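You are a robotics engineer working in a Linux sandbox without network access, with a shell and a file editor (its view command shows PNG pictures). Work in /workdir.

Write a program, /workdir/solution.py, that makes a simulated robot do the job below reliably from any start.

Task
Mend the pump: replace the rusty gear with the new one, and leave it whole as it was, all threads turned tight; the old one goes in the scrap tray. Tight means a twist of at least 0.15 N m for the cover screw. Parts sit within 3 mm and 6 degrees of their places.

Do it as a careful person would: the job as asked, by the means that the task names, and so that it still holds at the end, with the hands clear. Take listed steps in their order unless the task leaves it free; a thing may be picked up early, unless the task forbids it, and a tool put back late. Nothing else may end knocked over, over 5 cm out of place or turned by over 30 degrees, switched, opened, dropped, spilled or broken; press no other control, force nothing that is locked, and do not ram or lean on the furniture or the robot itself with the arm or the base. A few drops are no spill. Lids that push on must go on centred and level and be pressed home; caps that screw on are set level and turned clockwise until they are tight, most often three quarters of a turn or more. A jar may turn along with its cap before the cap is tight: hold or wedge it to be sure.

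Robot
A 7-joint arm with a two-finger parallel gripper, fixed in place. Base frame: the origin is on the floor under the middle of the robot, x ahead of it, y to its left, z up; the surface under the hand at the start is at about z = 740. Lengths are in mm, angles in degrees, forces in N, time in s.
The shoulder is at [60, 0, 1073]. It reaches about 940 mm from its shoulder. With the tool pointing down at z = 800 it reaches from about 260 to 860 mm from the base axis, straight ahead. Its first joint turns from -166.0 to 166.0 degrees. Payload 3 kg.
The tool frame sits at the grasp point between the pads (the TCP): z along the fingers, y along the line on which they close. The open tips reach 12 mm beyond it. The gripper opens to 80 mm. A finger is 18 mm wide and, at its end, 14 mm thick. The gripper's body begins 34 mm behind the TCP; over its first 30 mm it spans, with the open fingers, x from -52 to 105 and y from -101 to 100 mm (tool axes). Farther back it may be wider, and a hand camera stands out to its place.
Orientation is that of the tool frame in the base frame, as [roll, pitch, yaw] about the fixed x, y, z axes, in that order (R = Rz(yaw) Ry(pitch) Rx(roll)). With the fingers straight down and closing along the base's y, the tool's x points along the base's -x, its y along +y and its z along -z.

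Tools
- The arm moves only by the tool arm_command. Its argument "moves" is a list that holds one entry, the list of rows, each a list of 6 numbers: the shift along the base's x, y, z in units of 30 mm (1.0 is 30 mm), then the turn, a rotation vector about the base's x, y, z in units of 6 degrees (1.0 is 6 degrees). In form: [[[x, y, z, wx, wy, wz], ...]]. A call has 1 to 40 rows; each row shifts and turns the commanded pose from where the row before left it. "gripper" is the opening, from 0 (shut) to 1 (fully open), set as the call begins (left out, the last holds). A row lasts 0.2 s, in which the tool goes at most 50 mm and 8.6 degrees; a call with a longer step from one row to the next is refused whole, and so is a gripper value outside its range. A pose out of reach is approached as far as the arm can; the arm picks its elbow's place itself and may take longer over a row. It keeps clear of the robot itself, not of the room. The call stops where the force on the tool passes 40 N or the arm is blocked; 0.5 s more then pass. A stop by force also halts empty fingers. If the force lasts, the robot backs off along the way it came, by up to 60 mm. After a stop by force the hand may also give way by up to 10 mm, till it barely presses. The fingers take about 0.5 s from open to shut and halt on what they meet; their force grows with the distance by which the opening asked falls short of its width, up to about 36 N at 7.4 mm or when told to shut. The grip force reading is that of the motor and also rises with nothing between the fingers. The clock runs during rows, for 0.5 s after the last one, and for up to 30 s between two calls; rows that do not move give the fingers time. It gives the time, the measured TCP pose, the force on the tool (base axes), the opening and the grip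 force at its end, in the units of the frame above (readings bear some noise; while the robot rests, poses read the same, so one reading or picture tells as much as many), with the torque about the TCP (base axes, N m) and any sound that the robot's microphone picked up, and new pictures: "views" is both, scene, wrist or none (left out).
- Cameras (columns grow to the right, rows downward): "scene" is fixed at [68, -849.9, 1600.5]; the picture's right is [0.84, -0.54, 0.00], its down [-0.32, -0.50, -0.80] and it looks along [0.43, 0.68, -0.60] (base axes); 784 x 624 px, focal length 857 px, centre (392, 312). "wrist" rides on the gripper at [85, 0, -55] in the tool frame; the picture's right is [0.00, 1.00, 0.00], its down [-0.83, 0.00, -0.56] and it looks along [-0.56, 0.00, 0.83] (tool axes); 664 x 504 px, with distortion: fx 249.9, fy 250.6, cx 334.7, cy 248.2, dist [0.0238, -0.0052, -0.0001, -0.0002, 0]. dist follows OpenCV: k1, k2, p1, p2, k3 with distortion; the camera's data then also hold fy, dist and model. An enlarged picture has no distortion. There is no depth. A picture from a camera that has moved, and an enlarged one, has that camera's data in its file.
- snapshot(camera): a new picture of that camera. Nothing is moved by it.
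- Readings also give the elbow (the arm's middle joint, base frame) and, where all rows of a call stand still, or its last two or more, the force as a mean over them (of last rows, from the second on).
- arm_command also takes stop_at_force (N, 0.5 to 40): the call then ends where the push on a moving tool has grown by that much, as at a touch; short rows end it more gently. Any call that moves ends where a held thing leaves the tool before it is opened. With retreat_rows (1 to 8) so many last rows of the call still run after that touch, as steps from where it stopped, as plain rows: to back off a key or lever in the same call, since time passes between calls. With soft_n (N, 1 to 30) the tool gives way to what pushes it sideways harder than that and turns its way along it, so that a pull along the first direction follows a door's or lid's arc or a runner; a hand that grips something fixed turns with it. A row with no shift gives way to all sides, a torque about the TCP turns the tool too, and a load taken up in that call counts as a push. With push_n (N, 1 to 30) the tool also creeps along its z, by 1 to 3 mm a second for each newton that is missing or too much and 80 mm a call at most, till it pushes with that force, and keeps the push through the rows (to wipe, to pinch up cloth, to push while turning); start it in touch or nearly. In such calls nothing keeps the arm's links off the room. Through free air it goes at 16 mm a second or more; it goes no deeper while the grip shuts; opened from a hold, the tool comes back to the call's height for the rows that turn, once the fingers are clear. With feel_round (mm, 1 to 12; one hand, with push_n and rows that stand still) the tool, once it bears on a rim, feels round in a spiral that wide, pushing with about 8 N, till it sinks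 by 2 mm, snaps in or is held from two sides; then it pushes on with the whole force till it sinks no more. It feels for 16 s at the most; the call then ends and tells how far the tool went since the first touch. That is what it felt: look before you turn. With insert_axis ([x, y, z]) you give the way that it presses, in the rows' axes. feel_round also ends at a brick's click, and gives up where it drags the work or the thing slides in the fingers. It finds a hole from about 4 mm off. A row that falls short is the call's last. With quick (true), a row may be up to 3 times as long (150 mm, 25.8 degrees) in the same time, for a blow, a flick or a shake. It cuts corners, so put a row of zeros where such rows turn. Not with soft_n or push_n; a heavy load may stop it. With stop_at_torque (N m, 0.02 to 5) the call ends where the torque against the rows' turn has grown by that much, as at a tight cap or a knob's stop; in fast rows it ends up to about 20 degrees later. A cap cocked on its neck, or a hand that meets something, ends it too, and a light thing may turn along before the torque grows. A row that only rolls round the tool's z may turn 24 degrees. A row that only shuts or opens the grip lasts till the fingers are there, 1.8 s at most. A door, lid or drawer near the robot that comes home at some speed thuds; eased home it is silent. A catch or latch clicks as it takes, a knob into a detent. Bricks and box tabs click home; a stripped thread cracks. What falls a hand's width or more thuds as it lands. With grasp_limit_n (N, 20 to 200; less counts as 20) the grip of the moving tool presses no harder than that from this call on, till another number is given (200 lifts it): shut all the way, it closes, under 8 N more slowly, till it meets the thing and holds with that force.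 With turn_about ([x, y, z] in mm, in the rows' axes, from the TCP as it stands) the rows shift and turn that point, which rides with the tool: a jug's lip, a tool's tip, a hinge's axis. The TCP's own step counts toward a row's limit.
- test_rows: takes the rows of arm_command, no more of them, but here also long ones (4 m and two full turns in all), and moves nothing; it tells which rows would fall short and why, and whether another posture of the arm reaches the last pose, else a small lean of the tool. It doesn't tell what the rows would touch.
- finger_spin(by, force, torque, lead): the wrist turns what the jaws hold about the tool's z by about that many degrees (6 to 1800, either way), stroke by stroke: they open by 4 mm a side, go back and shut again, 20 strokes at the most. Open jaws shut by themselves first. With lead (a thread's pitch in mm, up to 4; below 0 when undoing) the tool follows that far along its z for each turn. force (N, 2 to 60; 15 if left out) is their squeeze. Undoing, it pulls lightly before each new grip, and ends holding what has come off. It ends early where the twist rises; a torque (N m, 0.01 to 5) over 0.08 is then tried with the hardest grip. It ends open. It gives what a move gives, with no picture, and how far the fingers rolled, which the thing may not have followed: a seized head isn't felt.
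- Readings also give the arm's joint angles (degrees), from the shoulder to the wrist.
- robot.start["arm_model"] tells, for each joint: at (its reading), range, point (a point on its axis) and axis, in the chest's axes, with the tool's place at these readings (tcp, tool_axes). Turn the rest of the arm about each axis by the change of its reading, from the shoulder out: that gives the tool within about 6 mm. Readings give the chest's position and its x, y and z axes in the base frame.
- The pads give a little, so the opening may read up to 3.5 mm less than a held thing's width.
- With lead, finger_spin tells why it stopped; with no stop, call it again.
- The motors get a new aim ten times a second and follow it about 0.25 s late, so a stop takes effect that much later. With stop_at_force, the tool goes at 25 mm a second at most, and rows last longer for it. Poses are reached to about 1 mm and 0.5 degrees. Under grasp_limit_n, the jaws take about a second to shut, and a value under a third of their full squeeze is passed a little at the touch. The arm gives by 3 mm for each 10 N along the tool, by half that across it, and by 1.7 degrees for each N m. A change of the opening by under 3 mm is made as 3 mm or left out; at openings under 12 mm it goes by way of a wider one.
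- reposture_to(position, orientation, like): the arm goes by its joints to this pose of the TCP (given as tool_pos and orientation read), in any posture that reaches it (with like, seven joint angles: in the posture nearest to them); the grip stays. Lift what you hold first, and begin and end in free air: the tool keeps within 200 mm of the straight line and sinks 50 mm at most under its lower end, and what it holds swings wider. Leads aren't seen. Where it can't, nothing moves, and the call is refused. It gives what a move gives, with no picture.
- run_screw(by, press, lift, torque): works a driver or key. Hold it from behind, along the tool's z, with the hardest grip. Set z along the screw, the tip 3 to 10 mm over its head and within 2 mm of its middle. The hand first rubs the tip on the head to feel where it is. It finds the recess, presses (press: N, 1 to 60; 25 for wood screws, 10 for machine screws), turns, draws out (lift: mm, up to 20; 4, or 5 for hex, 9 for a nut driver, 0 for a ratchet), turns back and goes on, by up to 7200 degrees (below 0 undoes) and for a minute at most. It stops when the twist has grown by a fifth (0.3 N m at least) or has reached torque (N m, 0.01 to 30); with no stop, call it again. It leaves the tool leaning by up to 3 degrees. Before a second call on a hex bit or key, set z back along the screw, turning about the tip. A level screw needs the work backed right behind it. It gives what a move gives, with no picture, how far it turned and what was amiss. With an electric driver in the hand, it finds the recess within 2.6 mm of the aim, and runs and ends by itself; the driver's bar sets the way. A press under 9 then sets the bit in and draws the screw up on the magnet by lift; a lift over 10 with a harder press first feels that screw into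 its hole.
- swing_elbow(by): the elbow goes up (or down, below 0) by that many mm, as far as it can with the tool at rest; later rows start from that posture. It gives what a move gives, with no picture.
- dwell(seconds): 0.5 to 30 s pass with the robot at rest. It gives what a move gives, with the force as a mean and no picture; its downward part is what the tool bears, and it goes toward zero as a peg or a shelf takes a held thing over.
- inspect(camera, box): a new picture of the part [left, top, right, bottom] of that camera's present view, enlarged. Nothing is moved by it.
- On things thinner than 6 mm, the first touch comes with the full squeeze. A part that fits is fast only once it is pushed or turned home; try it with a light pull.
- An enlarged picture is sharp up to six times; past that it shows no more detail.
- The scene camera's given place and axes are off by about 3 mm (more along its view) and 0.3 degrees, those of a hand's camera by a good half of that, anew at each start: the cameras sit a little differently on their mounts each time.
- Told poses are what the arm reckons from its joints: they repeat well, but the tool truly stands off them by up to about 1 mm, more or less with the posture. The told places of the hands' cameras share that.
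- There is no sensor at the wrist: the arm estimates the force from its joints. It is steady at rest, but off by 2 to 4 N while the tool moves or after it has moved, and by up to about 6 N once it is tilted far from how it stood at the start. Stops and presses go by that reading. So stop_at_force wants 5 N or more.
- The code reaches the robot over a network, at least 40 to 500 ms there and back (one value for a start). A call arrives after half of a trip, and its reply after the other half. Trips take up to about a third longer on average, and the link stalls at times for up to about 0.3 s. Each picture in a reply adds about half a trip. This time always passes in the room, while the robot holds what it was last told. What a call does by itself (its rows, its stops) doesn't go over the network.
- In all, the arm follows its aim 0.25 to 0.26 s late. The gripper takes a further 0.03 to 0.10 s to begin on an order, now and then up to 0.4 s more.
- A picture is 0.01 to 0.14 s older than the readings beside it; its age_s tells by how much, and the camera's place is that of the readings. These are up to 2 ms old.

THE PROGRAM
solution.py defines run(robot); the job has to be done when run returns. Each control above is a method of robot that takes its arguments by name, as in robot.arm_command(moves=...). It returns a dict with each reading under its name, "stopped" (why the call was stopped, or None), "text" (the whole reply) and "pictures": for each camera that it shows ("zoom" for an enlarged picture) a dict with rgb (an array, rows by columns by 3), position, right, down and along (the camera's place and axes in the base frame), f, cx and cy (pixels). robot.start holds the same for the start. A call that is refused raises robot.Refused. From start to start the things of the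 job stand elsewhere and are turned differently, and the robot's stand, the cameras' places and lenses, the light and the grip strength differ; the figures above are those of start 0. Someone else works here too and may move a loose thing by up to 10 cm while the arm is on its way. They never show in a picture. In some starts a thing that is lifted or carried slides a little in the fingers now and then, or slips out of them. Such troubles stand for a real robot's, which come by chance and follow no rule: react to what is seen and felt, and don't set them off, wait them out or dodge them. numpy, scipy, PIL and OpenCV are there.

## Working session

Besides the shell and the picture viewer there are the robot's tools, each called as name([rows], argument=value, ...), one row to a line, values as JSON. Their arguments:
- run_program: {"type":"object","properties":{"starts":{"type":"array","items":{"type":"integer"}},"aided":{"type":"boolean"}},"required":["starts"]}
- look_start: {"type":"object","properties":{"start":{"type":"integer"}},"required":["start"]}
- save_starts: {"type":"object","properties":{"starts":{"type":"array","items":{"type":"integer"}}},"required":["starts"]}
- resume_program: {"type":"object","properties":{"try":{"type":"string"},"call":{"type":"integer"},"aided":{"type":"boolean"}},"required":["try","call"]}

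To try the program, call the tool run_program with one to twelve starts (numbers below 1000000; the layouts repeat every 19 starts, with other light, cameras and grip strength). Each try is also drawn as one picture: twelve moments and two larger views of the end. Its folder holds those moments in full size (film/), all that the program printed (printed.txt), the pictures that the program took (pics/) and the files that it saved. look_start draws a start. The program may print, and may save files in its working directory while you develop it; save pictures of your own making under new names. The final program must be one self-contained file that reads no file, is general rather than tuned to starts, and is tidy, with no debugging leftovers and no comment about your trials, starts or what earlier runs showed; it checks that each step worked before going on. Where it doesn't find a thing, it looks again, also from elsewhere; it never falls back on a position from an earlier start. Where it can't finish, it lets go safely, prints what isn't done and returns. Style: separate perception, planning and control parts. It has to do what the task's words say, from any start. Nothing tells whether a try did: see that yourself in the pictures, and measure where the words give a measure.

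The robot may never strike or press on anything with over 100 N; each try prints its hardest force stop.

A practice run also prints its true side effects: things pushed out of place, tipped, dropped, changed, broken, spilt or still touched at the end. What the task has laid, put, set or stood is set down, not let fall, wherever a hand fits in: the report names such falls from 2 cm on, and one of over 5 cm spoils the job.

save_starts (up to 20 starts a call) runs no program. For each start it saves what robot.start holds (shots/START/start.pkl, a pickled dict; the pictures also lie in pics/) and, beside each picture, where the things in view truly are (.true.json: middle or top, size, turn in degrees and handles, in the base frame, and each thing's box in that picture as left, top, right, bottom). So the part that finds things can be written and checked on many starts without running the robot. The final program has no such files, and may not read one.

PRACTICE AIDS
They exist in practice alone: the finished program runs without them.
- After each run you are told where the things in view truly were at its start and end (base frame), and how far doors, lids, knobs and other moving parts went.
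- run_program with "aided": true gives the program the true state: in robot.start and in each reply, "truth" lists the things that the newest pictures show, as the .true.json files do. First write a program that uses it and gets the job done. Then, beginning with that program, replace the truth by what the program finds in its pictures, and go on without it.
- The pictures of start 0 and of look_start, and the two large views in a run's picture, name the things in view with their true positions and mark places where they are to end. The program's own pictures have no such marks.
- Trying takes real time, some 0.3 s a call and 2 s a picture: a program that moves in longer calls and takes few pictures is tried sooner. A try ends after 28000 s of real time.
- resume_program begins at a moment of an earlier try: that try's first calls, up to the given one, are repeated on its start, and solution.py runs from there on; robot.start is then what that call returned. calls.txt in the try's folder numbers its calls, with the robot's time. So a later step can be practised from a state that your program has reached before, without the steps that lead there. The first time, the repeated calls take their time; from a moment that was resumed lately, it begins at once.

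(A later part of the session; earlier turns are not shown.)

```bash
cd /workdir; cat src/b_perception.py
```

```text
# ======================================================================================
# Perception
# ======================================================================================

Sighting = namedtuple("Sighting", "pose score")
INDEPENDENT_EDGES = 30    # what one picture's edge points are worth against a prior


class View:
    """A picture with its camera; `clear` marks the pixels that the hand does not hide."""

    def __init__(self, logs, camera, lens, distortion=None, clear=None):
        self.logs, self.camera, self.lens, self.distortion = logs, camera, lens, distortion
        self.clear = np.ones(logs.shape[:2], np.uint8) if clear is None else clear

    @classmethod
    def of(cls, picture, tool, gap, mount=Pose()):
        axes = np.array([picture["right"], picture["down"], picture["along"]], float).T
        camera = Pose(picture["position"], Rotation.from_matrix(axes).as_matrix()) * mount
        lens = np.array([picture["f"], picture.get("fy", picture["f"]), picture["cx"], picture["cy"]], float)
        view = cls(np.log(picture["rgb"].astype(np.float32) + 12), camera, lens, picture.get("dist"))
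        for block in hand_blocks(gap):
            points = tool(fill(block, 25.0))
            points = points[view.in_front(points, 4.0) & (camera.inverse()(points)[:, 2] > 20)]
            if len(points) > 2:
                outline = np.clip(view.project(points, lens_only=True), -4000, 4000).astype(np.int32)
                cv2.fillConvexPoly(view.clear, cv2.convexHull(outline), 0)
        view.clear = cv2.erode(view.clear, np.ones((5, 5), np.uint8))
        return view

    def in_front(self, points, limit=2.0):
        local = self.camera.inverse()(points)
        return np.hypot(local[..., 0], local[..., 1]) < limit * local[..., 2]

    def project(self, points, lens_only=False):
        local = self.camera.inverse()(points)
        flat = local[..., :2] / np.maximum(local[..., 2:], 1e-3)
        if self.distortion is not None and not lens_only:
            k1, k2, p1, p2, k3 = self.distortion
            r2 = np.minimum((flat ** 2).sum(-1, keepdims=True), 4.0)
            skew = 2 * flat * (flat @ (p2, p1))[..., None] + r2 * (p2, p1)
            flat = flat * (1 + r2 * (k1 + r2 * (k2 + r2 * k3))) + skew
        return flat * self.lens[:2] + self.lens[2:]

    def scale(self, point):
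        """Pixels per mm at the point."""
        return self.lens[0] / max(self.camera.inverse()(point)[2], 1.0)

    def lookup(self, image, pixels, outside=0):
        columns, rows = np.moveaxis(np.rint(pixels).astype(int), -1, 0)
        height, width = image.shape[:2]
        values = image[np.clip(rows, 0, height - 1), np.clip(columns, 0, width - 1)]
        values[(rows < 0) | (rows >= height) | (columns < 0) | (columns >= width)] = outside
        return values

    def shows(self, points):
        points = np.atleast_2d(points)
        return self.in_front(points) & (self.lookup(self.clear, self.project(points)) > 0)

    def patch(self, centre, radius, grain):
        """The surroundings of a point, undistorted, with a pixel about `grain` mm wide."""
        local = self.camera.inverse()(centre)
        depth = max(local[2], 20.0)
        focal, half = depth / grain, int(radius / grain * min(np.linalg.norm(local) / depth, 1.6))
        lens = np.r_[focal, focal, half - focal * local[:2] / depth]
        pixels = lattice(*[np.arange(2 * half + 1)] * 2)[:, ::-1]
        rays = self.camera(at_height((pixels - lens[2:]) / focal, 1))
        source = self.project(rays).reshape(2 * half + 1, -1, 2).astype(np.float32)
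        logs = cv2.GaussianBlur(self.logs, (0, 0), max(0.45 * self.lens[0] / focal, 0.3))
        return Patch(cv2.remap(logs, source, None, cv2.INTER_CUBIC, borderMode=cv2.BORDER_REPLICATE),
                     self.camera, lens, clear=cv2.remap(self.clear, source, None, cv2.INTER_NEAREST))


class Patch(View):
    """A cut-out of a view in which the edges of a shape are looked for."""

    FAINT_EDGE = 0.035

    def __init__(self, logs, camera, lens, clear):
        super().__init__(logs, camera, lens, clear=clear)
        red, green, blue = cv2.split(cv2.GaussianBlur(logs, (0, 0), 0.8))
        self.tones = cv2.merge([(red + green + blue) / 3, 1.5 * (red - green), blue - green])
        across, down = (cv2.Scharr(self.tones, -1, *order) / 32 for order in ((1, 0), (0, 1)))
        grain = ((across + 1j * down) ** 2).sum(-1)
        self.grain = grain / (np.abs(grain) + self.FAINT_EDGE ** 2) * (clear > 0)

    def outline(self, shape, pose):
        """The shape's visible edge points: in its own frame, as pixels, and their normals."""
        points, tangents = shape.edges(pose.inverse()(self.camera.t))
        pixels = self.project(pose(points))
        normals = unit(self.project(pose(points + 0.1 * tangents)) - pixels)[:, ::-1] * (1, -1)
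        return points, pixels, normals

    def support(self, shape, pose, places):
        """How well the picture's edges run along the shape's, with its origin at each place."""
        _, pixels, normals = self.outline(shape, pose)
        shifts = self.project(places) - self.project(pose.t)
        size = len(self.grain) - 1
        columns, rows = np.moveaxis(np.clip(np.rint(pixels + shifts[:, None]), 0, size).astype(np.int32), -1, 0)
        expected = (normals @ (1, -1j)) ** 2
        expected -= expected.mean()  # plain stripes must not pass for a shape
        return (self.grain[rows, columns] @ expected.astype(np.complex64)).real / len(pixels)

    def match(self, shape, pose, reach):
        """Pairs edge points with the picture's edges within reach: points, normals, offsets, weights."""
        points, pixels, normals = self.outline(shape, pose)
        reach = max(reach * self.scale(pose.t), 1.5)
        steps = np.arange(-np.ceil(reach) - 1.5, np.ceil(reach) + 2)
        line = (pixels[:, None] + steps[:, None] * normals[:, None]).astype(np.float32)
        tones = cv2.remap(self.tones, line, None, cv2.INTER_LINEAR, borderMode=cv2.BORDER_REPLICATE)
        slope = np.linalg.norm(np.diff(tones, axis=1), axis=-1)
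        before, here, after = slope[:, :-2], slope[:, 1:-1], slope[:, 2:]
        offsets = steps[1:-2] + 0.5 + 0.5 * (after - before) / np.maximum(2 * here - before - after, 1e-6)
        merit = here / (here + self.FAINT_EDGE) * (here >= np.maximum(before, after))
        merit = merit * np.exp(-0.5 * (offsets / reach) ** 2)
        pick = np.arange(len(points)), merit.argmax(1)
        weights = merit[pick] * self.lookup(self.clear, pixels)
        good = weights > 0.2
        return points[good], normals[good], ((pixels * normals).sum(1) + offsets[pick])[good], weights[good]


def agreement(shape, pose, patches):
    return float(np.mean([patch.support(shape, pose, pose.t[None])[0] for patch in patches]))


def search(shape, patches, candidates, shifts, keep=1):
    """The best supported of the candidate poses, each tried at every shift."""
    found = []
    for pose in candidates:
        scores = np.mean([patch.support(shape, pose, pose.t + shifts) for patch in patches], 0)
        found.append(Sighting(pose.nudged(shifts[scores.argmax()]), float(scores.max())))
    return sorted(found, key=lambda sighting: -sighting.score)[:keep]


def refine(shape, start, patches, freedom, reaches=(2.0, 1.2, 0.7, 0.5), mount_freedom=np.zeros(6)):
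    """Fits the pose, and on request the camera's mount, to the edges.

    A freedom gives the expected error of each shift and turn; zero keeps it as it is.
    """
    sigma = np.r_[freedom, mount_freedom].astype(float)
    free, guess = sigma > 0, np.zeros(np.count_nonzero(sigma))
    cameras = [patch.camera for patch in patches]

    def apply(values):
        change = np.zeros(12)
        change[free] = values * sigma[free]
        mount = Pose().nudged(change[6:9], change[9:])
        for patch, camera in zip(patches, cameras):
            patch.camera = camera * mount
        return start.nudged(change[:3], change[3:6]), mount

    def misfit(values):
        pose, _ = apply(values)
        errors = [values]
        for patch, (points, normals, offsets, weights) in zip(patches, matches):
            off = ((patch.project(pose(points)) * normals).sum(1) - offsets) / patch.scale(start.t)
            damped = np.sign(off) * np.sqrt(np.log1p((off / (0.3 * reach)) ** 2))
            errors.append(damped * weights * np.sqrt(INDEPENDENT_EDGES / max(len(points), INDEPENDENT_EDGES)))
        return np.concatenate(errors)

    for reach in reaches:
        matches = [patch.match(shape, apply(guess)[0], reach) for patch in patches]
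        guess = least_squares(misfit, guess, max_nfev=6).x
    pose, mount = apply(guess)
    return Sighting(pose, agreement(shape, pose, patches)), mount


class Colours:
    """Sorts the pixels of a wide view by colour, the green bench serving as the white balance."""

    def __init__(self, view):
        self.view = view
        red, green, blue = cv2.split(cv2.GaussianBlur(view.logs, (0, 0), 1.0))
        chroma = cv2.merge([red - green, blue - green])
        greenish = (chroma[..., 0] < -0.06) & (chroma[..., 1] < -0.03) & (view.clear > 0)
        bench = np.median(chroma[greenish], 0) if greenish.any() else (-0.24, -0.19)
        warm, cool = cv2.split(chroma - np.float32(bench))
        self.bench = self._ramp(np.hypot(warm, cool), 0.13, 0.07)
        self.red = self._ramp(warm, 0.55, 0.9) * self._ramp(cool, -0.1, 0.05)
        self.brass = self._ramp(cool, -0.15, -0.5) * self._ramp(warm, 0.2, 0.35) * self._ramp(warm, 1.0, 0.8)
        self.rust = self._ramp(warm, 0.5, 0.65) * self._ramp(cool, 0.05, -0.1)
        self.steel = (1 - self.bench) * self._ramp(np.hypot(warm - 0.19, cool - 0.19), 0.26, 0.16)

    @staticmethod
    def _ramp(values, none, full):
        return np.clip((values - none) / (full - none), 0, 1)


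class Survey:
    """Wide views of the bench round a point, laid over one another on a grid."""

    CELL = 4.0

    def __init__(self, views, centre, half, level):
        self.views, self.colours, self.level = views, [Colours(view) for view in views], level
        steps = spread(half, self.CELL)
        self.grid = (lattice(steps, steps) + centre[:2]).reshape(len(steps), -1, 2)
        green = cv2.erode((self.layer("bench", level) > 0.6).astype(np.uint8), np.ones((7, 7), np.uint8))
        self.on_bench = np.zeros_like(green)
        if green.any():
            cv2.fillConvexPoly(self.on_bench, cv2.convexHull(cv2.findNonZero(green)), 1)

    def layer(self, colour, z):
        """The share of a colour on the grid at a height; the nearer views count more."""
        points = at_height(self.grid.reshape(-1, 2), z)
        total, weight = np.zeros((2, len(points)))
        for colours in self.colours:
            view = colours.view
            shown = view.shows(points) / np.linalg.norm(points - view.camera.t, axis=1) ** 2
            total += shown * view.lookup(getattr(colours, colour), view.project(points))
            weight += shown
        return (total / np.maximum(weight, 1e-12)).reshape(self.grid.shape[:2])

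    def spots(self, colour, z, radius, count):
        """The places at a height where a colour forms a spot of about that radius, best first."""
        layer, sigma = self.layer(colour, z), radius / self.CELL
        disc = cv2.getStructuringElement(cv2.MORPH_ELLIPSE, (2 * int(1.5 * sigma) + 1,) * 2)
        contrast = ndimage.gaussian_filter(cv2.morphologyEx(layer, cv2.MORPH_TOPHAT, disc), 0.5 * sigma)
        contrast -= ndimage.gaussian_filter(contrast, 1.2 * sigma)
        peaks = (contrast == ndimage.maximum_filter(contrast, int(2 * sigma) + 1)) & (contrast > 0.02)
        peaks &= self.on_bench > 0
        return at_height(self.grid[peaks][np.argsort(-contrast[peaks])[:count]], z)

    def patches(self, centre, radius, grain, count=3):
        """Cut-outs round a point from the views that show it largest."""
        shown = [view for view in self.views if view.shows(centre)[0]]
        shown.sort(key=lambda view: -view.scale(centre))
        return [view.patch(centre, radius, grain) for view in shown[:count]]

    def heights(self):
        """How high things may stand on each cell: up to where some view sees the bench through."""
        cells = self.grid.reshape(-1, 2)
        heights, filled = np.full(len(cells), self.level), np.flatnonzero(self.on_bench)
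        bare = [cv2.erode((colours.bench * colours.view.clear > 0.5).astype(np.uint8), np.ones((3, 3), np.uint8),
                          iterations=1 + int(colours.view.lens[0] / 250)) for colours in self.colours]
        for z in self.level + np.arange(3, 270, 5.0):
            for view, mask in zip(self.views, bare):
                points = at_height(cells[filled], z)
                filled = filled[~(view.in_front(points) & (view.lookup(mask, view.project(points)) > 0))]
            heights[filled] = z + 4
        return heights.reshape(self.on_bench.shape)


def level_poses(place, yaws):
    return [Pose(place, turn(Z * yaw)) for yaw in yaws]


def level_shifts(half, step):
    return lattice(spread(half, step), spread(half, step), [0])


def best(sightings):
    return max(sightings, key=lambda sighting: sighting.score, default=Sighting(None, 0.0))


def rank_by_plug(survey, shape, z):
    """Sightings of the cover with its underside at a height, sought round each brass spot."""
    found = []
    for plug in survey.spots("brass", z + COVER_HEIGHT, 8.0, 8):
        patches = survey.patches(plug, 115.0, 1.2, 2)
        if patches:
            poses = [pose * Pose((*-IDLER, -COVER_HEIGHT)) for pose in level_poses(plug, np.arange(0, 360, 4))]
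            rough = search(shape, patches, poses, level_shifts(5, 1.25))[0]
            found.append(refine(shape, rough.pose, patches, (3, 3, 0, 0, 0, 3), (3.0, 2.0))[0])
    return sorted(found, key=lambda sighting: -sighting.score)


def find_tray(survey):
    shape, level, found = tray_shape(), survey.level, []
    for spot in survey.spots("red", level + TRAY_HEIGHT / 2, 55.0, 3):
        patches = survey.patches(spot, 110.0, 2.0)
        if patches:
            poses = level_poses((*spot[:2], level), np.arange(0, 180, 4))
            rough = search(shape, patches, poses, level_shifts(20, 2.5))[0]
            found.append(refine(shape, rough.pose, patches, (5, 5, 0, 0, 0, 4), (5.0, 3.0))[0])
    return best(found)


GEAR, ROUGH_GEAR = gear_shape(), gear_shape(3.0)
RESTING_TILTS = (0.0, 46.0, 90.0, 126.0, 180.0)


def gear_at_rest(place, level, tilt, heading):
    """The gear leaning by a tilt towards a heading, with two teeth downmost, touching a level."""
    R = turn(Z * heading) @ turn(Y * tilt) @ turn(Z * TOOTH_PITCH / 2)
    ends = [at_height(circle(STUB_RADIUS - 1), z) for z in (-GEAR_FOOT, GEAR_TOP)]
    return Pose((*place[:2], level - (np.concatenate(GEAR.corners + ends) @ R[2]).min()), R)


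def gear_guesses(place, level, tilts):
    poses = []
    for tilt in tilts:
        count = int(round(24 * np.sin(np.radians(tilt))))
        headings = np.arange(count) * 360 / count if count else np.arange(4) * TOOTH_PITCH / 4
        poses += [gear_at_rest(place, level, tilt, heading) for heading in headings]
    return poses


def rank_gears(survey, colour):
    """Rough sightings of a gear of that colour, one for each likely spot."""
    level, found = survey.level, []
    for spot in survey.spots(colour, level + 24, 18.0, 8):
        patches = survey.patches(spot, 55.0, 0.9)
        if patches:
            found += search(ROUGH_GEAR, patches, gear_guesses(spot, level, RESTING_TILTS), level_shifts(12, 1.5))
    return sorted(found, key=lambda sighting: -sighting.score)


def fit_gear(views, place, level, tilts=RESTING_TILTS, rise=0.0):
    """The gear near a place, from close views; it may lie up to `rise` above the level."""
    rough = [view.patch(place, 70.0, 0.7) for view in views]
    shifts = lattice(spread(12, 1.5), spread(12, 1.5), np.arange(0, rise + 1, 2.0))
    guesses = search(ROUGH_GEAR, rough, gear_guesses(place, level, tilts), shifts, keep=6)
    fine = [view.patch(guesses[0].pose.t, 50.0, 0.3) for view in views]
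    freedom = (3, 3, 2, 8, 8, 8) if len(views) > 1 else (3, 3, 0.3, 0.5, 0.5, 8)
    return best(refine(GEAR, guess.pose, fine, freedom, (2.0, 1.5, 1.0, 0.6))[0] for guess in guesses)
```

```bash
cd /workdir; cat dev.py; cat base.py; cat /tmp/t3.py; cat solution.py
```

```text
import pickle, glob, numpy as np, cv2
def load(path):
    L=pickle.load(open(path,'rb'))
    for e in L:
        e['pic']['rgb']=cv2.imdecode(e['pic'].pop('png'),cv2.IMREAD_COLOR)
    return L
def logs(*runs):
    f=[p for r in runs for p in glob.glob(f'/workdir/runs/{r}_start*/log.pkl')]
    return sorted(f,key=lambda p:int(p.split('start')[-1].split('/')[0]))
def sel(L,tag,cam=None): return [e for e in L if e['tag']==tag and (cam is None or e['cam']==cam)]
def tr(e,name): return [x for x in (e['truth'] or []) if x['name']==name]
def montage(ims,cols,scale=1.0,rot=False,path='/tmp/m.png',labels=None):
    ims=[cv2.resize(i[::-1,::-1] if rot else i,None,fx=scale,fy=scale,interpolation=cv2.INTER_AREA) for i in ims]
    ims=[cv2.cvtColor(i,cv2.COLOR_GRAY2RGB) if i.ndim==2 else i for i in ims]
    h=max(i.shape[0] for i in ims); w=max(i.shape[1] for i in ims)
    out=np.zeros((h*-(-len(ims)//cols),w*cols,3),np.uint8)
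    for k,i in enumerate(ims):
        out[k//cols*h:k//cols*h+i.shape[0],k%cols*w:k%cols*w+i.shape[1]]=i
        if labels: cv2.putText(out,str(labels[k]),(k%cols*w+3,k//cols*h+14),0,0.45,(255,255,0),1)
    cv2.imwrite(path,out[:,:,::-1])
from scipy.spatial.transform import Rotation as Rot
def proj(p,X):
    q=(X-np.array(p['position']))@np.array([p['right'],p['down'],p['along']]).T
    x,y=q[...,0]/q[...,2],q[...,1]/q[...,2]
    if 'dist' in p:
        k1,k2,p1,p2,_=p['dist']; r=x*x+y*y; k=1+k1*r+k2*r*r
        x,y=x*k+2*p1*x*y+p2*(r+2*x*x),y*k+p1*(r+2*y*y)+2*p2*x*y
    return np.stack([p['f']*x+p['cx'],p.get('fy',p['f'])*y+p['cy']],-1)
def ortho(p,c,th,hx,hy,res,grid=10):
    u,v=np.meshgrid(np.arange(-hx,hx,res),np.arange(-hy,hy,res))
    X=np.array(c)+Rot.from_euler('z',th,degrees=True).apply(np.c_[-v.ravel(),-u.ravel(),0*u.ravel()])
    uv=proj(p,X).reshape(*u.shape,2).astype('f')
    im=cv2.remap(p['rgb'],uv[...,0],uv[...,1],cv2.INTER_CUBIC)
    im=(255*(im/255.)**0.7).astype('u1')
    for g in np.arange(-100,101,grid):
        for h in np.arange(-100,101,grid): cv2.circle(im,(int(round((g+hx)/res)),int(round((h+hy)/res))),1,(255,0,255) if g or h else (0,255,255),-1)
    return im
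def build(*parts):
    ns={}
    src=''.join(open(p).read() for p in sorted(glob.glob('/workdir/src/*.py')) if not parts or p.split('/')[-1][0] in parts)
    open('/tmp/built.py','w').write(src)
    exec(compile(src,'/tmp/built.py','exec'),ns); return ns
def tool_of(e,S): return S['Pose'](e['tool_pos'],Rot.from_euler('xyz',e['orientation'],degrees=True).as_matrix())
def view_of(e,S,mount=None): return S['View'].of(e['pic'],tool_of(e,S),e['gap'],mount or S['Pose']())
def true_pump(L,S):
    e=L[0]; C=np.mean([x['centre'] for x in tr(e,'cover screw')],0) if len(tr(e,'cover screw'))==4 else np.array(tr(e,'pump cover')[0]['centre']); C[2]=790
    return S['Pose'](C,S['turn']([0,0,tr(e,'pump cover')[0]['yaw']+90]))
def draw(patch,shape=None,pose=None,s=1,col=(255,0,255)):
    im=np.clip(np.exp(patch.logs)-12,0,255); im=(255*(im/255)**0.75).astype('u1'); im[patch.clear==0]//=2
    im=cv2.resize(im,None,fx=s,fy=s,interpolation=cv2.INTER_CUBIC)
    if shape is not None:
        pts,_=shape.edges(pose.inverse()(patch.camera.t))
        for u,v in (patch.project(pose(pts))+0.5)*s-0.5: cv2.circle(im,(int(round(u)),int(round(v))),0 if s<2 else 1,col,-1)
    return im
import numpy as np, cv2, pickle
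from scipy.spatial.transform import Rotation as Rot

DOWN = Rot.from_euler('xyz',[180,0,180],degrees=True)
def wrap(a, period=360.0): return (a + period/2) % period - period/2
def rotz(a): return Rot.from_euler('z', a, degrees=True)
def attitude(yaw, lean=(0,0)):
    return Rot.from_rotvec([lean[0],lean[1],0],degrees=True)*rotz(yaw)*DOWN

class Arm:
    def __init__(s, robot):
        s.robot=robot; s.yaw=0.0; s.take(robot.start)
    def take(s, r):
        s.last=r
        s.pos=np.array(r['tool_pos'],float)
        s.R=Rot.from_euler('xyz',r['orientation'],degrees=True)
        z=s.R.apply([0,0,1.]); ax=np.cross([0,0,-1.],z); n=np.linalg.norm(ax)
        v=ax/max(n,1e-9)*np.degrees(np.arctan2(n,-z[2])); s.lean=v[:2]
        m=(Rot.from_rotvec(v,degrees=True).inv()*s.R*DOWN.inv()).as_matrix()
        s.yaw+=wrap(np.degrees(np.arctan2(m[1,0],m[0,0]))-s.yaw)
        s.gap=r['finger_gap']; s.force=np.array(r.get('mean force',r['ft_force'])); s.j7=r['joint angles'][6]
        return r
    def send(s, rows, turn=0.0, **kw):
        r=s.robot.arm_command(moves=[[list(map(float,x)) for x in rows]],**kw)
        s.yaw+=turn
        return s.take(r)
    def move(s,pos=None,yaw=None,lean=(0,0),step=40,hold=0,ease=True,**kw):
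        pos=s.pos if pos is None else np.array(pos,float); yaw=s.yaw if yaw is None else yaw; lean=np.array(lean,float)
        k=1.5 if ease else 1
        n=max(1,int(np.ceil(k*np.linalg.norm(pos-s.pos)/step)),int(np.ceil(k*np.hypot(yaw-s.yaw,np.linalg.norm(lean-s.lean))/8.3)))
        u=np.linspace(0,1,n+1)
        if ease: u=u*u*(3-2*u)
        P=s.pos+u[:,None]*(pos-s.pos); Y=s.yaw+u*(yaw-s.yaw)
        R=[attitude(y,s.lean+t*(lean-s.lean)) for y,t in zip(Y,u)]
        rows=[np.r_[(P[i+1]-P[i])/30,(R[i+1]*R[i].inv()).as_rotvec(degrees=True)/6] for i in range(n)]+[np.zeros(6)]*hold
        Y=np.r_[Y,[yaw]*hold]
        for i in range(0,len(rows),40):
            j=min(i+40,len(rows))
            r=s.send(rows[i:j],Y[j]-Y[i],**kw)
            if r['stopped']: break
        return r
    def settle(s,pos,yaw=None,lean=(0,0),tol=0.35,**kw):
        yaw=s.yaw if yaw is None else yaw
        r=s.move(pos,yaw,lean,**kw); e=[]
        for _ in range(3):
            e.append(np.round(s.pos-pos,1).tolist())
            if np.linalg.norm(s.pos-pos)<tol or r['stopped']: break
            r=s.move(pos,yaw,lean)
        print('   settle',e,np.round(s.pos-pos,1))
        return r
    def roll(s,deg,shift=(0,0,0),wait=0,rate=24,**kw):
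        n=int(np.ceil(abs(deg)/rate))
        rows=[np.zeros(6)]*wait+[np.r_[np.array(shift)/n/30,0,0,deg/n/6]]*n
        return s.send(rows,deg,**kw)
    def grip(s,gap,**kw): return s.send([np.zeros(6)],gripper=gap/80,**kw)

def show(tag,r):
    t=r['text'].split('\n')
    extra=[l for l in t if not l.startswith(('time_s','tool_pos','orientation','ft_force','wrist_torque','finger_gap','grasp_force','joint','elbow','chest','stopped'))]
    print(tag,'t',r.get('time_s'),'p',r.get('tool_pos'),'o',r.get('orientation'),'F',r.get('ft_force'),'gap',r.get('finger_gap'),'gf',r.get('grasp_force'),'j7',r['joint angles'][6],(r.get('stopped') or '')[:70],'|',' / '.join(extra))
def truth(r,*names):
    for x in r.get('truth',[]):
        if not names or any(n in x['name'] for n in names): print('    ',x['name'],x.get('centre',x.get('top')),x['yaw'],x.get('tilt'),x.get('foot_top_z'),x['size'])
def get(r,name): return [x for x in r['truth'] if x['name']==name]
def pumpframe(r):
    d=get(r,'drive gear')[0]; th=d['yaw']+90
    C=np.mean([x['centre'] for x in get(r,'cover screw')],0) if len(get(r,'cover screw'))==4 else np.array(get(r,'pump cover')[0]['centre'],float); C[2]=0
    return (lambda x,y,z: C+rotz(th).apply([x,y,z])), th
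def zoom(robot,a,pt,half):
    q=a.R.inv().apply(np.array(pt)-a.pos)-[85,0,-55]
    d=-0.5636*q[0]+0.8261*q[2]; u=334.7+249.9*q[1]/d; v=248.2+250.6*(-0.8261*q[0]-0.5636*q[2])/d
    h=max(half*250/d,42); w=h*664/504
    return robot.inspect(camera='wrist',box=[int(max(0,u-w)),int(max(0,v-h)),int(min(664,u+w)),int(min(504,v+h))])

LOG=[]
def keep(tag,r,a,truth=None):
    for cam,p in r['pictures'].items():
        q={k:v for k,v in p.items() if k!='rgb'}
        q['png']=cv2.imencode('.png',np.ascontiguousarray(p['rgb']))[1]
        LOG.append(dict(tag=tag,cam=cam,pic=q,tool_pos=r.get('tool_pos',a.last['tool_pos']),orientation=r.get('orientation',a.last['orientation']),gap=a.gap,truth=r.get('truth')))
def dump(): pickle.dump(LOG,open('log.pkl','wb'))
import sys,time; sys.path.insert(0,'/workdir')
from dev import *
S=build('a','b'); globals().update(S); np.set_printoptions(precision=1,suppress=True,linewidth=170)
shape=closed_pump_shape(); rough=closed_pump_shape(spacing=3.0); ims=[]
for f in logs('016','017')[int(sys.argv[1])::2]:
    L=load(f); T=true_pump(L,S); t0=time.time()
    sv=Survey([view_of(e,S) for e in sel(L,'start','scene')],np.zeros(2),900,740.)
    r=rank_by_plug(sv,rough,790)
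    print(f[-10:-8],'pump',(r[0].pose.t-T.t)[:2],[round(x.score,2) for x in r[:2]],end=' | ')
    P=[view_of(e,S).patch(T([0,0,20]),75,0.25) for e in sel(L,'surveyzoom')]
    s,m=refine(shape,r[0].pose.nudged(T.t-r[0].pose.t),P,(5,5,0.5,.5,.5,3),(5,3,2,1.2,0.7,0.5,0.5),(1.5,1.5,1.5,.15,.15,.15))
    t0=time.time()
    sv=Survey([view_of(e,S,m) for e in sel(L,'survey')+sel(L,'start','wrist')]+[view_of(e,S) for e in sel(L,'start','scene')],T.t,420,740.)
    g=rank_gears(sv,'steel'); G=tr(L[0],'new gear')[0]
    sp=sv.spots('steel',764,18,8); d=np.linalg.norm(sp[:,:2]-G['centre'][:2],axis=1)
    print('spot',d.argmin(),round(d.min()),'rank',np.argmin([np.linalg.norm(x.pose.t-G['centre']) for x in g]),[round(x.score,2) for x in g[:3]],end=' | ')
    t=find_tray(sv); Y_=tr(L[0],'pump scrap')[0]
    print('tray',(t.pose.t-Y_['top'])[:2],round(t.score,2),end=' | ')
    for tag,tilts in (('gearzoom',RESTING_TILTS),('lyingzoom',RESTING_TILTS)):
        E=sel(L,tag); G=tr(sel(L,tag[:-4])[-1],'new gear')[0]; t0=time.time()
        g=fit_gear([view_of(e,S,m) for e in E],np.array(G['centre'])+[5,-4,0],740.)
        print(g.pose([0,0,2])-G['centre'],round(g.pose.tilt),G['tilt'],round(g.score,2),round(wrap(g.pose.yaw-G['yaw'],30)) if G['tilt']==0 else '',end=' ')
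    print(round(time.time()-t0,1))
import numpy as np, cv2, pickle
from scipy.spatial.transform import Rotation as Rot

DOWN = Rot.from_euler('xyz',[180,0,180],degrees=True)
def wrap(a, period=360.0): return (a + period/2) % period - period/2
def rotz(a): return Rot.from_euler('z', a, degrees=True)
def attitude(yaw, lean=(0,0)):
    return Rot.from_rotvec([lean[0],lean[1],0],degrees=True)*rotz(yaw)*DOWN

class Arm:
    def __init__(s, robot):
        s.robot=robot; s.yaw=0.0; s.take(robot.start)
    def take(s, r):
        s.last=r
        s.pos=np.array(r['tool_pos'],float)
        s.R=Rot.from_euler('xyz',r['orientation'],degrees=True)
        z=s.R.apply([0,0,1.]); ax=np.cross([0,0,-1.],z); n=np.linalg.norm(ax)
        v=ax/max(n,1e-9)*np.degrees(np.arctan2(n,-z[2])); s.lean=v[:2]
        m=(Rot.from_rotvec(v,degrees=True).inv()*s.R*DOWN.inv()).as_matrix()
        s.yaw+=wrap(np.degrees(np.arctan2(m[1,0],m[0,0]))-s.yaw)
        s.gap=r['finger_gap']; s.force=np.array(r.get('mean force',r['ft_force'])); s.j7=r['joint angles'][6]
        return r
    def send(s, rows, turn=0.0, **kw):
        r=s.robot.arm_command(moves=[[list(map(float,x)) for x in rows]],**kw)
        s.yaw+=turn
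        return s.take(r)
    def move(s,pos=None,yaw=None,lean=(0,0),step=40,hold=0,ease=True,**kw):
        pos=s.pos if pos is None else np.array(pos,float); yaw=s.yaw if yaw is None else yaw; lean=np.array(lean,float)
        k=1.5 if ease else 1
        n=max(1,int(np.ceil(k*np.linalg.norm(pos-s.pos)/step)),int(np.ceil(k*np.hypot(yaw-s.yaw,np.linalg.norm(lean-s.lean))/8.3)))
        u=np.linspace(0,1,n+1)
        if ease: u=u*u*(3-2*u)
        P=s.pos+u[:,None]*(pos-s.pos); Y=s.yaw+u*(yaw-s.yaw)
        R=[attitude(y,s.lean+t*(lean-s.lean)) for y,t in zip(Y,u)]
        rows=[np.r_[(P[i+1]-P[i])/30,(R[i+1]*R[i].inv()).as_rotvec(degrees=True)/6] for i in range(n)]+[np.zeros(6)]*hold
        Y=np.r_[Y,[yaw]*hold]
        for i in range(0,len(rows),40):
            j=min(i+40,len(rows))
            r=s.send(rows[i:j],Y[j]-Y[i],**kw)
            if r['stopped']: break
        return r
    def settle(s,pos,yaw=None,lean=(0,0),tol=0.35,**kw):
        yaw=s.yaw if yaw is None else yaw
        r=s.move(pos,yaw,lean,**kw); e=[]
        for _ in range(3):
            e.append(np.round(s.pos-pos,1).tolist())
            if np.linalg.norm(s.pos-pos)<tol or r['stopped']: break
            r=s.move(pos,yaw,lean)
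        print('   settle',e,np.round(s.pos-pos,1))
        return r
    def roll(s,deg,shift=(0,0,0),wait=0,rate=24,**kw):
        n=int(np.ceil(abs(deg)/rate))
        rows=[np.zeros(6)]*wait+[np.r_[np.array(shift)/n/30,0,0,deg/n/6]]*n
        return s.send(rows,deg,**kw)
    def grip(s,gap,**kw): return s.send([np.zeros(6)],gripper=gap/80,**kw)

def show(tag,r):
    t=r['text'].split('\n')
    extra=[l for l in t if not l.startswith(('time_s','tool_pos','orientation','ft_force','wrist_torque','finger_gap','grasp_force','joint','elbow','chest','stopped'))]
    print(tag,'t',r.get('time_s'),'p',r.get('tool_pos'),'o',r.get('orientation'),'F',r.get('ft_force'),'gap',r.get('finger_gap'),'gf',r.get('grasp_force'),'j7',r['joint angles'][6],(r.get('stopped') or '')[:70],'|',' / '.join(extra))
def truth(r,*names):
    for x in r.get('truth',[]):
        if not names or any(n in x['name'] for n in names): print('    ',x['name'],x.get('centre',x.get('top')),x['yaw'],x.get('tilt'),x.get('foot_top_z'),x['size'])
def get(r,name): return [x for x in r['truth'] if x['name']==name]
def pumpframe(r):
    d=get(r,'drive gear')[0]; th=d['yaw']+90
    C=np.mean([x['centre'] for x in get(r,'cover screw')],0) if len(get(r,'cover screw'))==4 else np.array(get(r,'pump cover')[0]['centre'],float); C[2]=0
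    return (lambda x,y,z: C+rotz(th).apply([x,y,z])), th
def zoom(robot,a,pt,half):
    q=a.R.inv().apply(np.array(pt)-a.pos)-[85,0,-55]
    d=-0.5636*q[0]+0.8261*q[2]; u=334.7+249.9*q[1]/d; v=248.2+250.6*(-0.8261*q[0]-0.5636*q[2])/d
    h=max(half*250/d,42); w=h*664/504
    return robot.inspect(camera='wrist',box=[int(max(0,u-w)),int(max(0,v-h)),int(min(664,u+w)),int(min(504,v+h))])

LOG=[]
def keep(tag,r,a,truth=None):
    for cam,p in r['pictures'].items():
        q={k:v for k,v in p.items() if k!='rgb'}
        q['png']=cv2.imencode('.png',np.ascontiguousarray(p['rgb']))[1]
        LOG.append(dict(tag=tag,cam=cam,pic=q,tool_pos=r.get('tool_pos',a.last['tool_pos']),orientation=r.get('orientation',a.last['orientation']),gap=a.gap,truth=r.get('truth')))
def dump(): pickle.dump(LOG,open('log.pkl','wb'))
def run(robot):
    a=Arm(robot); keep('start',robot.start,a)
    P,th=pumpframe(robot.start)
    rng=np.random.default_rng(int(abs(robot.start['pictures']['scene']['rgb'].sum())))
    keep('startzoom',robot.inspect(camera='scene',box=[196,156,588,468]),a)
    az=lambda p: np.degrees(np.arctan2(p[1],p[0]))
    C=P(0,0,0); mid=az(C)+45
    a.move(P(0,0,990),mid-135,step=48)
    for y in (-135,-45,45,135):
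        r=a.move(P(0,0,900)+np.r_[rng.normal(0,4,2),0],mid+y,views='wrist',hold=1); keep('survey',r,a); keep('surveyzoom',zoom(robot,a,P(0,0,800),62),a)
    def views(tag,n=3):
        r=a.move(views='scene'); g=get(r,'new gear') or get(a.move(views='wrist'),'new gear')
        G=np.array(g[0]['centre']) if g else np.array(get(robot.start,'new gear')[0]['centre'])
        r=a.move([G[0],G[1],900],th+90)
        for y in (90,0,-90)[:n]:
            r=a.move(np.array([G[0],G[1],860])+np.r_[rng.normal(0,4,2),0],th+y,views='wrist',hold=1); keep(tag,r,a); keep(tag+'zoom',zoom(robot,a,G,45),a)
        return G
    G=views('gear')
    try:
        a.move([G[0],G[1],860],th+90 if abs(rotz(-th).apply(G-C)[0])<60 else th,gripper=0.5)
        r=a.move([G[0],G[1],787],step=15,views='wrist'); keep('pre',r,a)
        r=a.grip(0)
        if a.gap>5:
            r=a.move([G[0],G[1],870],views='wrist',hold=1); keep('hand',r,a); keep('handzoom',zoom(robot,a,a.pos-[0,0,20],38),a)
            a.move(P(-100,90,870)); ang=rng.uniform(0,360); m=rng.uniform(15,32)
            a.move(P(-100,90,800+rng.uniform(0,25)),lean=(m*np.cos(ang),m*np.sin(ang)) if 0 else rotz(a.yaw).apply([0,-m,0])[:2])
            a.grip(60); a.move(a.pos+[0,0,80],lean=a.lean); a.move(P(-100,90,900),gripper=1)
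        G=views('lying')
        truth(a.last,'new gear')
    finally: dump()
```

View /workdir/start0/pics/000_scene.png

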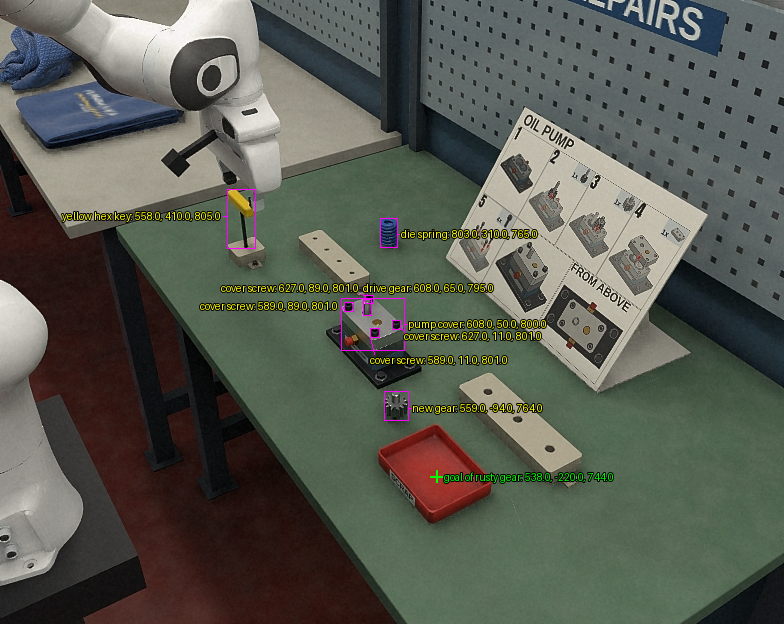

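```bash
cd /workdir; ls runs; ls runs/013_start19 runs/013_start19/pics; cat runs/013_start19/printed.txt | cut -c1-260 | head -60; cat runs/014_start19/printed.txt | cut -c1-260 | head -50
```

```text
002_start0
003_start0
004_start0
005_start0
005_start1
005_start2
005_start3
006_start0
006_start1
006_start3
006_start5
007_start19
007_start20
007_start21
007_start22
007_start23
007_start24
007_start25
007_start26
007_start27
007_start28
007_start29
007_start30
008_start0
008_start19
008_start4
009_start0
009_start19
009_start22
009_start3
009_start4
010_start19
011_start19
012_start19
013_start19
014_start19
015_start19
016_start38
016_start39
016_start40
016_start41
016_start42
016_start43
016_start44
016_start45
016_start46
016_start47
017_start48
017_start49
017_start50
017_start51
017_start52
017_start53
017_start54
017_start55
017_start56
runs/013_start19:
calls.txt
film
film.png
pics
printed.txt
solution.py

runs/013_start19/pics:
213_wrist.json
213_wrist.png
215_wrist.json
215_wrist.png
216_zoom.json
216_zoom.png
217_wrist.json
217_wrist.png
218_zoom.json
218_zoom.png
221_zoom.json
221_zoom.png
223_wrist.json
223_wrist.png
224_zoom.json
224_zoom.png
225_wrist.json
225_wrist.png
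226_zoom.json
226_zoom.png
228_wrist.json
228_wrist.png
232_wrist.json
232_wrist.png
233_wrist.json
233_wrist.png
234_wrist.json
234_wrist.png
238_wrist.json
238_wrist.png
240_wrist.json
240_wrist.png
241_wrist.json
241_wrist.png
245_wrist.json
245_wrist.png
246_wrist.json
246_wrist.png
247_wrist.json
247_wrist.png
251_wrist.json
251_wrist.png
252_wrist.json
252_wrist.png
253_wrist.json
253_wrist.png
257_wrist.json
257_wrist.png
258_wrist.json
258_wrist.png
259_wrist.json
259_wrist.png
262_wrist.json
262_wrist.png
263_wrist.json
263_wrist.png
265_wrist.json
265_wrist.png
268_wrist.json
268_wrist.png
270_wrist.json
270_wrist.png
271_wrist.json
271_wrist.png
275_wrist.json
275_wrist.png
276_wrist.json
276_wrist.png
277_wrist.json
277_wrist.png
280_wrist.json
280_wrist.png
282_wrist.json
282_wrist.png
283_wrist.json
283_wrist.png
     drive gear [608.0, 66.0, 795.0] -90.0 0 [758.0, 832.0] [35.0, 35.0, 74.0]
     new gear [608.0, 35.0, 782.0] 105.0 0 [758.0, 806.0] [35.0, 35.0, 48.0]
     rusty gear [539.0, -220.0, 768.0] -75.0 0 [744.0, 792.0] [35.0, 35.0, 48.0]
     pump cover [499.0, 111.0, 860.0] -90.0 0 [849.0, 870.0] [100.0, 58.0, 21.0]
     cover screw [480.0, 150.0, 861.0] 7.0 0 [844.0, 877.0] [13.0, 13.0, 33.0]
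     cover screw [518.0, 149.0, 861.0] 0.0 0 [844.0, 877.0] [13.0, 13.0, 33.0]
     cover screw [480.0, 71.0, 861.0] -24.0 0 [844.0, 877.0] [13.0, 13.0, 33.0]
     cover screw [518.0, 71.0, 861.0] -49.0 0 [844.0, 877.0] [13.0, 13.0, 33.0]
     pump cover [608.0, 51.0, 860.0] -90.0 0 [849.0, 870.0] [100.0, 58.0, 21.0]
     cover screw [589.0, 90.0, 861.0] 7.0 0 [844.0, 877.0] [13.0, 13.0, 33.0]
     cover screw [627.0, 89.0, 861.0] 0.0 0 [844.0, 877.0] [13.0, 13.0, 33.0]
     cover screw [590.0, 11.0, 861.0] -24.0 0 [844.0, 877.0] [13.0, 13.0, 33.0]
     cover screw [628.0, 11.0, 861.0] -49.0 0 [844.0, 877.0] [13.0, 13.0, 33.0]
(0, 0, 0) [ -0.1   0.6 851.2] -> [ -0.1  -0.7 806.9] 90.6 F [0.3, 1.2, -1.2] 9.3 : it sank and bears again, or is h ([608.0, 50.0, 801.0], -89.0, 0, [806.0, 806.0, 806.0, 806.0]) 58.0
lift t 347.7 p [607.6, 49.9, 812.4] o [-179.7, -0.2, -89.4] F [2.1, 2.7, -1.3] gap 58.0 gf 29.4 j7 -58.0 stopped in row 4: the force on the tool changed by as much as was aske | 
(1, 0, 0) [  0.2  -0.4 850.8] -> [  0.7   0.3 823.2] 90.1 F [-0.6, -0.2, 0.9] 7.4 : the force on the tool passed its ([608.0, 51.0, 800.0], -90.0, 0, [806.0, 806.0, 806.0, 806.0]) 0.0
(1, 0, 0) [  0.2  -0.4 850.8] -> [  3.2  -0.2 823.1] 90.1 F [-2.8, 1.6, 2.4] 15.9 : the force on the tool passed its ([608.0, 51.0, 800.0], -90.0, 0, [806.0, 806.0, 806.0, 806.0]) 0.0
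(1, 0, 0) [  0.2  -0.4 850.8] -> [  4.8   0.7 822.3] 88.5 F [1.0, 0.3, 8.9] 33.2  ([608.0, 50.0, 800.0], -90.0, 0, [806.0, 806.0, 806.0, 806.0]) 0.0
(0, 1, 0) [ -0.5   1.  851.3] -> [ -4.9   0.1 822.4] 89.5 F [0.5, 6.5, 6.4] 19.4  ([608.0, 50.0, 800.0], -90.0, 0, [806.0, 806.0, 806.0, 806.0]) 0.0
(0, 1, 0) [ -0.5   1.  851.3] -> [ -4.1   1.4 822.5] 90.0 F [-10.7, -7.4, 15.1] 36.2  ([609.0, 51.0, 801.0], -89.0, 0, [806.0, 806.0, 806.0, 806.0]) 0.0
(0, 1, 0) [ -0.5   1.  851.3] -> [ -5.6   1.3 822.5] 88.9 F [2.6, 1.5, 5.8] 53.1  ([608.0, 51.0, 800.0], -90.0, 0, [806.0, 806.0, 806.0, 806.0]) 0.0
(0, -1, 0) [  0.5  -0.3 850.9] -> [  0.7  -1.  823.2] 90.2 F [1.2, 1.5, 1.1] 2.7 : the force on the tool passed its ([608.0, 51.0, 800.0], -90.0, 0, [806.0, 806.0, 806.0, 806.0]) 0.0
(0, -1, 0) [  0.5  -0.3 850.9] -> [ -1.5   0.6 823.2] 90.3 F [1.2, 0.4, 3.3] 6.2 : the force on the tool passed its ([608.0, 51.0, 800.0], -90.0, 0, [806.0, 806.0, 806.0, 806.0]) 0.0
(0, -1, 0) [  0.5  -0.3 850.9] -> [ -8.2  -3.3 822.7] 87.1 F [-0.5, 0.8, 7.9] 18.3  ([608.0, 50.0, 800.0], -90.0, 0, [806.0, 806.0, 806.0, 806.0]) 0.0
(0, 0, 2) [ -0.1   0.5 851.5] -> [  2.1  -0.2 823.1] 91.8 F [0.9, 1.2, 0.8] 7.6 : the force on the tool passed its ([608.0, 50.0, 800.0], -90.0, 0, [806.0, 806.0, 806.0, 806.0]) 0.0
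(0, 0, 2) [ -0.1   0.5 851.5] -> [  0.1  -0.4 823.2] 91.7 F [-1.0, 2.1, 1.5] 11.5 : the force on the tool passed its ([608.0, 50.0, 800.0], -90.0, 0, [806.0, 806.0, 806.0, 806.0]) 0.0
(0, 0, 2) [ -0.1   0.5 851.5] -> [ -7.6  -5.6 823.1] 91.2 F [2.1, -2.1, 9.2] 22.5  ([608.0, 50.0, 800.0], -90.0, 0, [806.0, 806.0, 806.0, 806.0]) 0.0
(2, 0, 0) [  1.9   0.6 851.6] -> [  3.6  -1.1 823.2] 90.2 F [0.1, 1.2, 3.0] 7.8 : the force on the tool passed its ([608.0, 50.0, 800.0], -90.0, 0, [806.0, 806.0, 806.0, 806.0]) 0.0
(2, 0, 0) [  1.9   0.6 851.6] -> [  0.3  -1.7 823.1] 90.2 F [1.7, 1.7, 2.6] 11.7 : the force on the tool passed its ([608.0, 50.0, 800.0], -90.0, 0, [806.0, 806.0, 806.0, 806.0]) 0.0
(2, 0, 0) [  1.9   0.6 851.6] -> [ -1.6  -2.1 823.1] 90.0 F [-0.4, 1.4, 2.2] 15.6 : the force on the tool passed its ([608.0, 50.0, 800.0], -90.0, 0, [806.0, 806.0, 806.0, 806.0]) 0.0
(0, -2, 0) [ -0.2  -2.5 851. ] -> [ -2.6   0.5 823.3] 90.0 F [0.3, -0.6, 1.6] 5.8 : the force on the tool passed its ([608.0, 50.0, 800.0], -90.0, 0, [806.0, 806.0, 806.0, 806.0]) 0.0
(0, -2, 0) [ -0.2  -2.5 851. ] -> [ -5.6   2.  822.9] 89.2 F [-1.9, -9.8, 11.1] 22.8  ([608.0, 51.0, 801.0], -90.0, 1, [806.0, 806.0, 806.0, 806.0]) 0.0
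(0, -2, 0) [ -0.2  -2.5 851. ] -> [ -5.6   0.9 822.4] 89.4 F [-6.8, 1.0, 14.0] 39.7  ([608.0, 50.0, 800.0], -90.0, 0, [806.0, 806.0, 806.0, 806.0]) 0.0
(-1.5, 1.5, -2) [ -1.2   1.2 851.6] -> [ -2.3   0.6 823.1] 86.6 F [0.6, 1.8, 1.0] 12.3 : the force on the tool passed its ([608.0, 50.0, 800.0], -90.0, 0, [806.0, 806.0, 806.0, 806.0]) 0.0
(-1.5, 1.5, -2) [ -1.2   1.2 851.6] -> [ -4.7   1.6 822.8] 90.2 F [2.5, -8.9, 11.1] 29.3  ([608.0, 51.0, 801.0], -90.0, 0, [806.0, 806.0, 806.0, 806.0]) 0.0
(-1.5, 1.5, -2) [ -1.2   1.2 851.6] -> [ -5.1   1.2 822.5] 87.8 F [-2.8, 1.1, 12.5] 46.2  ([608.0, 50.0, 800.0], -90.0, 0, [806.0, 806.0, 806.0, 806.0]) 0.0
(0, 0, 4) [  0.    0.  850.8] -> [ -0.2  -0.5 823.3] 94.1 F [-0.1, 0.7, 1.9] 2.6 : the force on the tool passed its ([608.0, 51.0, 800.0], -90.0, 0, [806.0, 806.0, 806.0, 806.0]) 0.0
(0, 0, 4) [  0.    0.  850.8] -> [  0.6  -0.8 823.2] 94.1 F [-1.4, -0.2, 4.1] 7.6 : the force on the tool passed its ([608.0, 50.0, 800.0], -90.0, 0, [806.0, 806.0, 806.0, 806.0]) 0.0
(0, 0, 4) [  0.    0.  850.8] -> [ -1.4   0.1 823.2] 93.1 F [-0.8, 1.0, 2.4] 22.8 : the force on the tool passed its ([608.0, 50.0, 800.0], -90.0, 0, [806.0, 806.0, 806.0, 806.0]) 0.0
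(0, 0, 0) [ -0.1   0.4 851.2] -> [  0.7   0.5 822.9] 89.9 F [-0.3, 1.4, 1.3] 3.7 : the force on the tool passed its ([608.0, 51.0, 800.0], -90.0, 0, [806.0, 806.0, 806.0, 806.0]) 0.0
(0, 0, 0) [ -0.1   0.4 851.2] -> [  1.7  -2.4 823.1] 89.8 F [-1.4, 2.2, 2.4] 9.7 : the force on the tool passed its ([609.0, 50.0, 800.0], -90.0, 0, [806.0, 806.0, 806.0, 806.0]) 0.0
(0, 0, 0) [ -0.1   0.4 851.2] -> [ -0.1   0.4 822.9] 89.8 F [0.3, 1.0, 1.7] 19.9 : the force on the tool passed its ([608.0, 51.0, 800.0], -90.0, 0, [806.0, 806.0, 806.0, 806.0]) 0.0
     pump cover [608.0, 50.0, 800.0] -90.0 0 [790.0, 811.0] [100.0, 58.0, 21.0]
     cover screw [589.0, 89.0, 806.0] 7.0 0 [790.0, 823.0] [13.0, 13.0, 33.0]
     cover screw [627.0, 89.0, 806.0] 0.0 0 [790.0, 823.0] [13.0, 13.0, 33.0]
     cover screw [589.0, 11.0, 806.0] -24.0 0 [790.0, 823.0] [13.0, 13.0, 33.0]
     cover screw [627.0, 11.0, 806.0] -49.0 0 [790.0, 823.0] [13.0, 13.0, 33.0]
-19 -39 412.7
((46.0, 805.0), 0.1, 2.7, 11.8, 0.02)
((116.0, 804.0), -0.11, 1.9, 11.8, 0.18)
((-177.0, 803.0), 0.01, 2.6, 11.8, -0.13)
((-110.0, 802.0), 0.04, 1.4, 12.3, 0.01)
((-25.0, 801.0), 0.04, 0.7, 12.0, 0.16)
((-35.0, 801.0), 0.07, 4.6, 12.3, 0.05)
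((-35.0, 801.0), 0.19, 0.8, 12.3, -0.19)
19 -39 475.7
((22.0, 805.0), 0.18, 2.4, 12.3, -0.07)
((98.0, 804.0), -0.04, 0.7, 11.8, -0.09)
((168.0, 803.0), -0.12, 2.7, 11.8, -0.22)
((-122.0, 802.0), -0.07, 3.9, 11.8, -0.1)
((-55.0, 801.0), 0.03, 1.2, 12.0, -0.18)
((-61.0, 801.0), -0.08, 3.7, 11.8, -0.07)
((-61.0, 801.0), -0.06, 0.4, 11.5, -0.09)
-19 39 586.5
((-103.0, 806.0), -0.07, 2.7, 12.3, 0.17)
((150.0, 806.0), 0.02, 1.9, 11.8, 0.1)
((40.0, 805.0), 0.01, 1.6, 11.8, -0.06)
((-71.0, 805.0), -0.05, 0.9, 11.8, -0.03)
((178.0, 805.0), -0.05, 0.2, 11.8, 0.07)
((68.0, 804.0), 0.01, 1.2, 12.3, -0.02)
((-42.0, 804.0), -0.06, 1.6, 12.3, -0.07)
((-149.0, 803.0), 0.08, 2.2, 11.8, -0.14)
((101.0, 803.0), -0.02, 1.1, 11.5, 0.1)
((-10.0, 803.0), 0.06, 1.7, 11.8, 0.1)
((-122.0, 802.0), -0.03, 0.1, 12.0, -0.07)
((127.0, 802.0), 0.05, 1.9, 12.3, 0.0)
((19.0, 802.0), -0.04, 1.5, 12.3, -0.12)
((-3.0, 801.0), -0.12, 1.4, 11.8, -0.14)
((-4.0, 801.0), -0.05, 3.4, 12.0, -0.01)
((-5.0, 801.0), 0.05, -1.7, 11.8, -0.1)
((-5.0, 801.0), -0.15, 2.1, 11.8, 0.26)
((-5.0, 801.0), 0.1, 3.8, 11.8, -0.12)
((-5.0, 801.0), 0.06, 2.2, 11.8, 0.05)
((-6.0, 801.0), -0.15, 2.8, 11.8, -0.05)
19 39 697.9
((-108.0, 806.0), -0.03, 2.2, 11.8, 0.01)
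((142.0, 806.0), 0.04, 2.3, 11.5, 0.15)
((33.0, 805.0), -0.06, 1.7, 11.8, 0.1)
((-79.0, 805.0), 0.01, 2.9, 12.0, 0.1)
((171.0, 805.0), 0.0, 2.2, 12.3, 0.05)
((62.0, 804.0), 0.08, 0.8, 12.3, 0.0)
((-47.0, 804.0), -0.01, 1.8, 11.8, -0.11)
```

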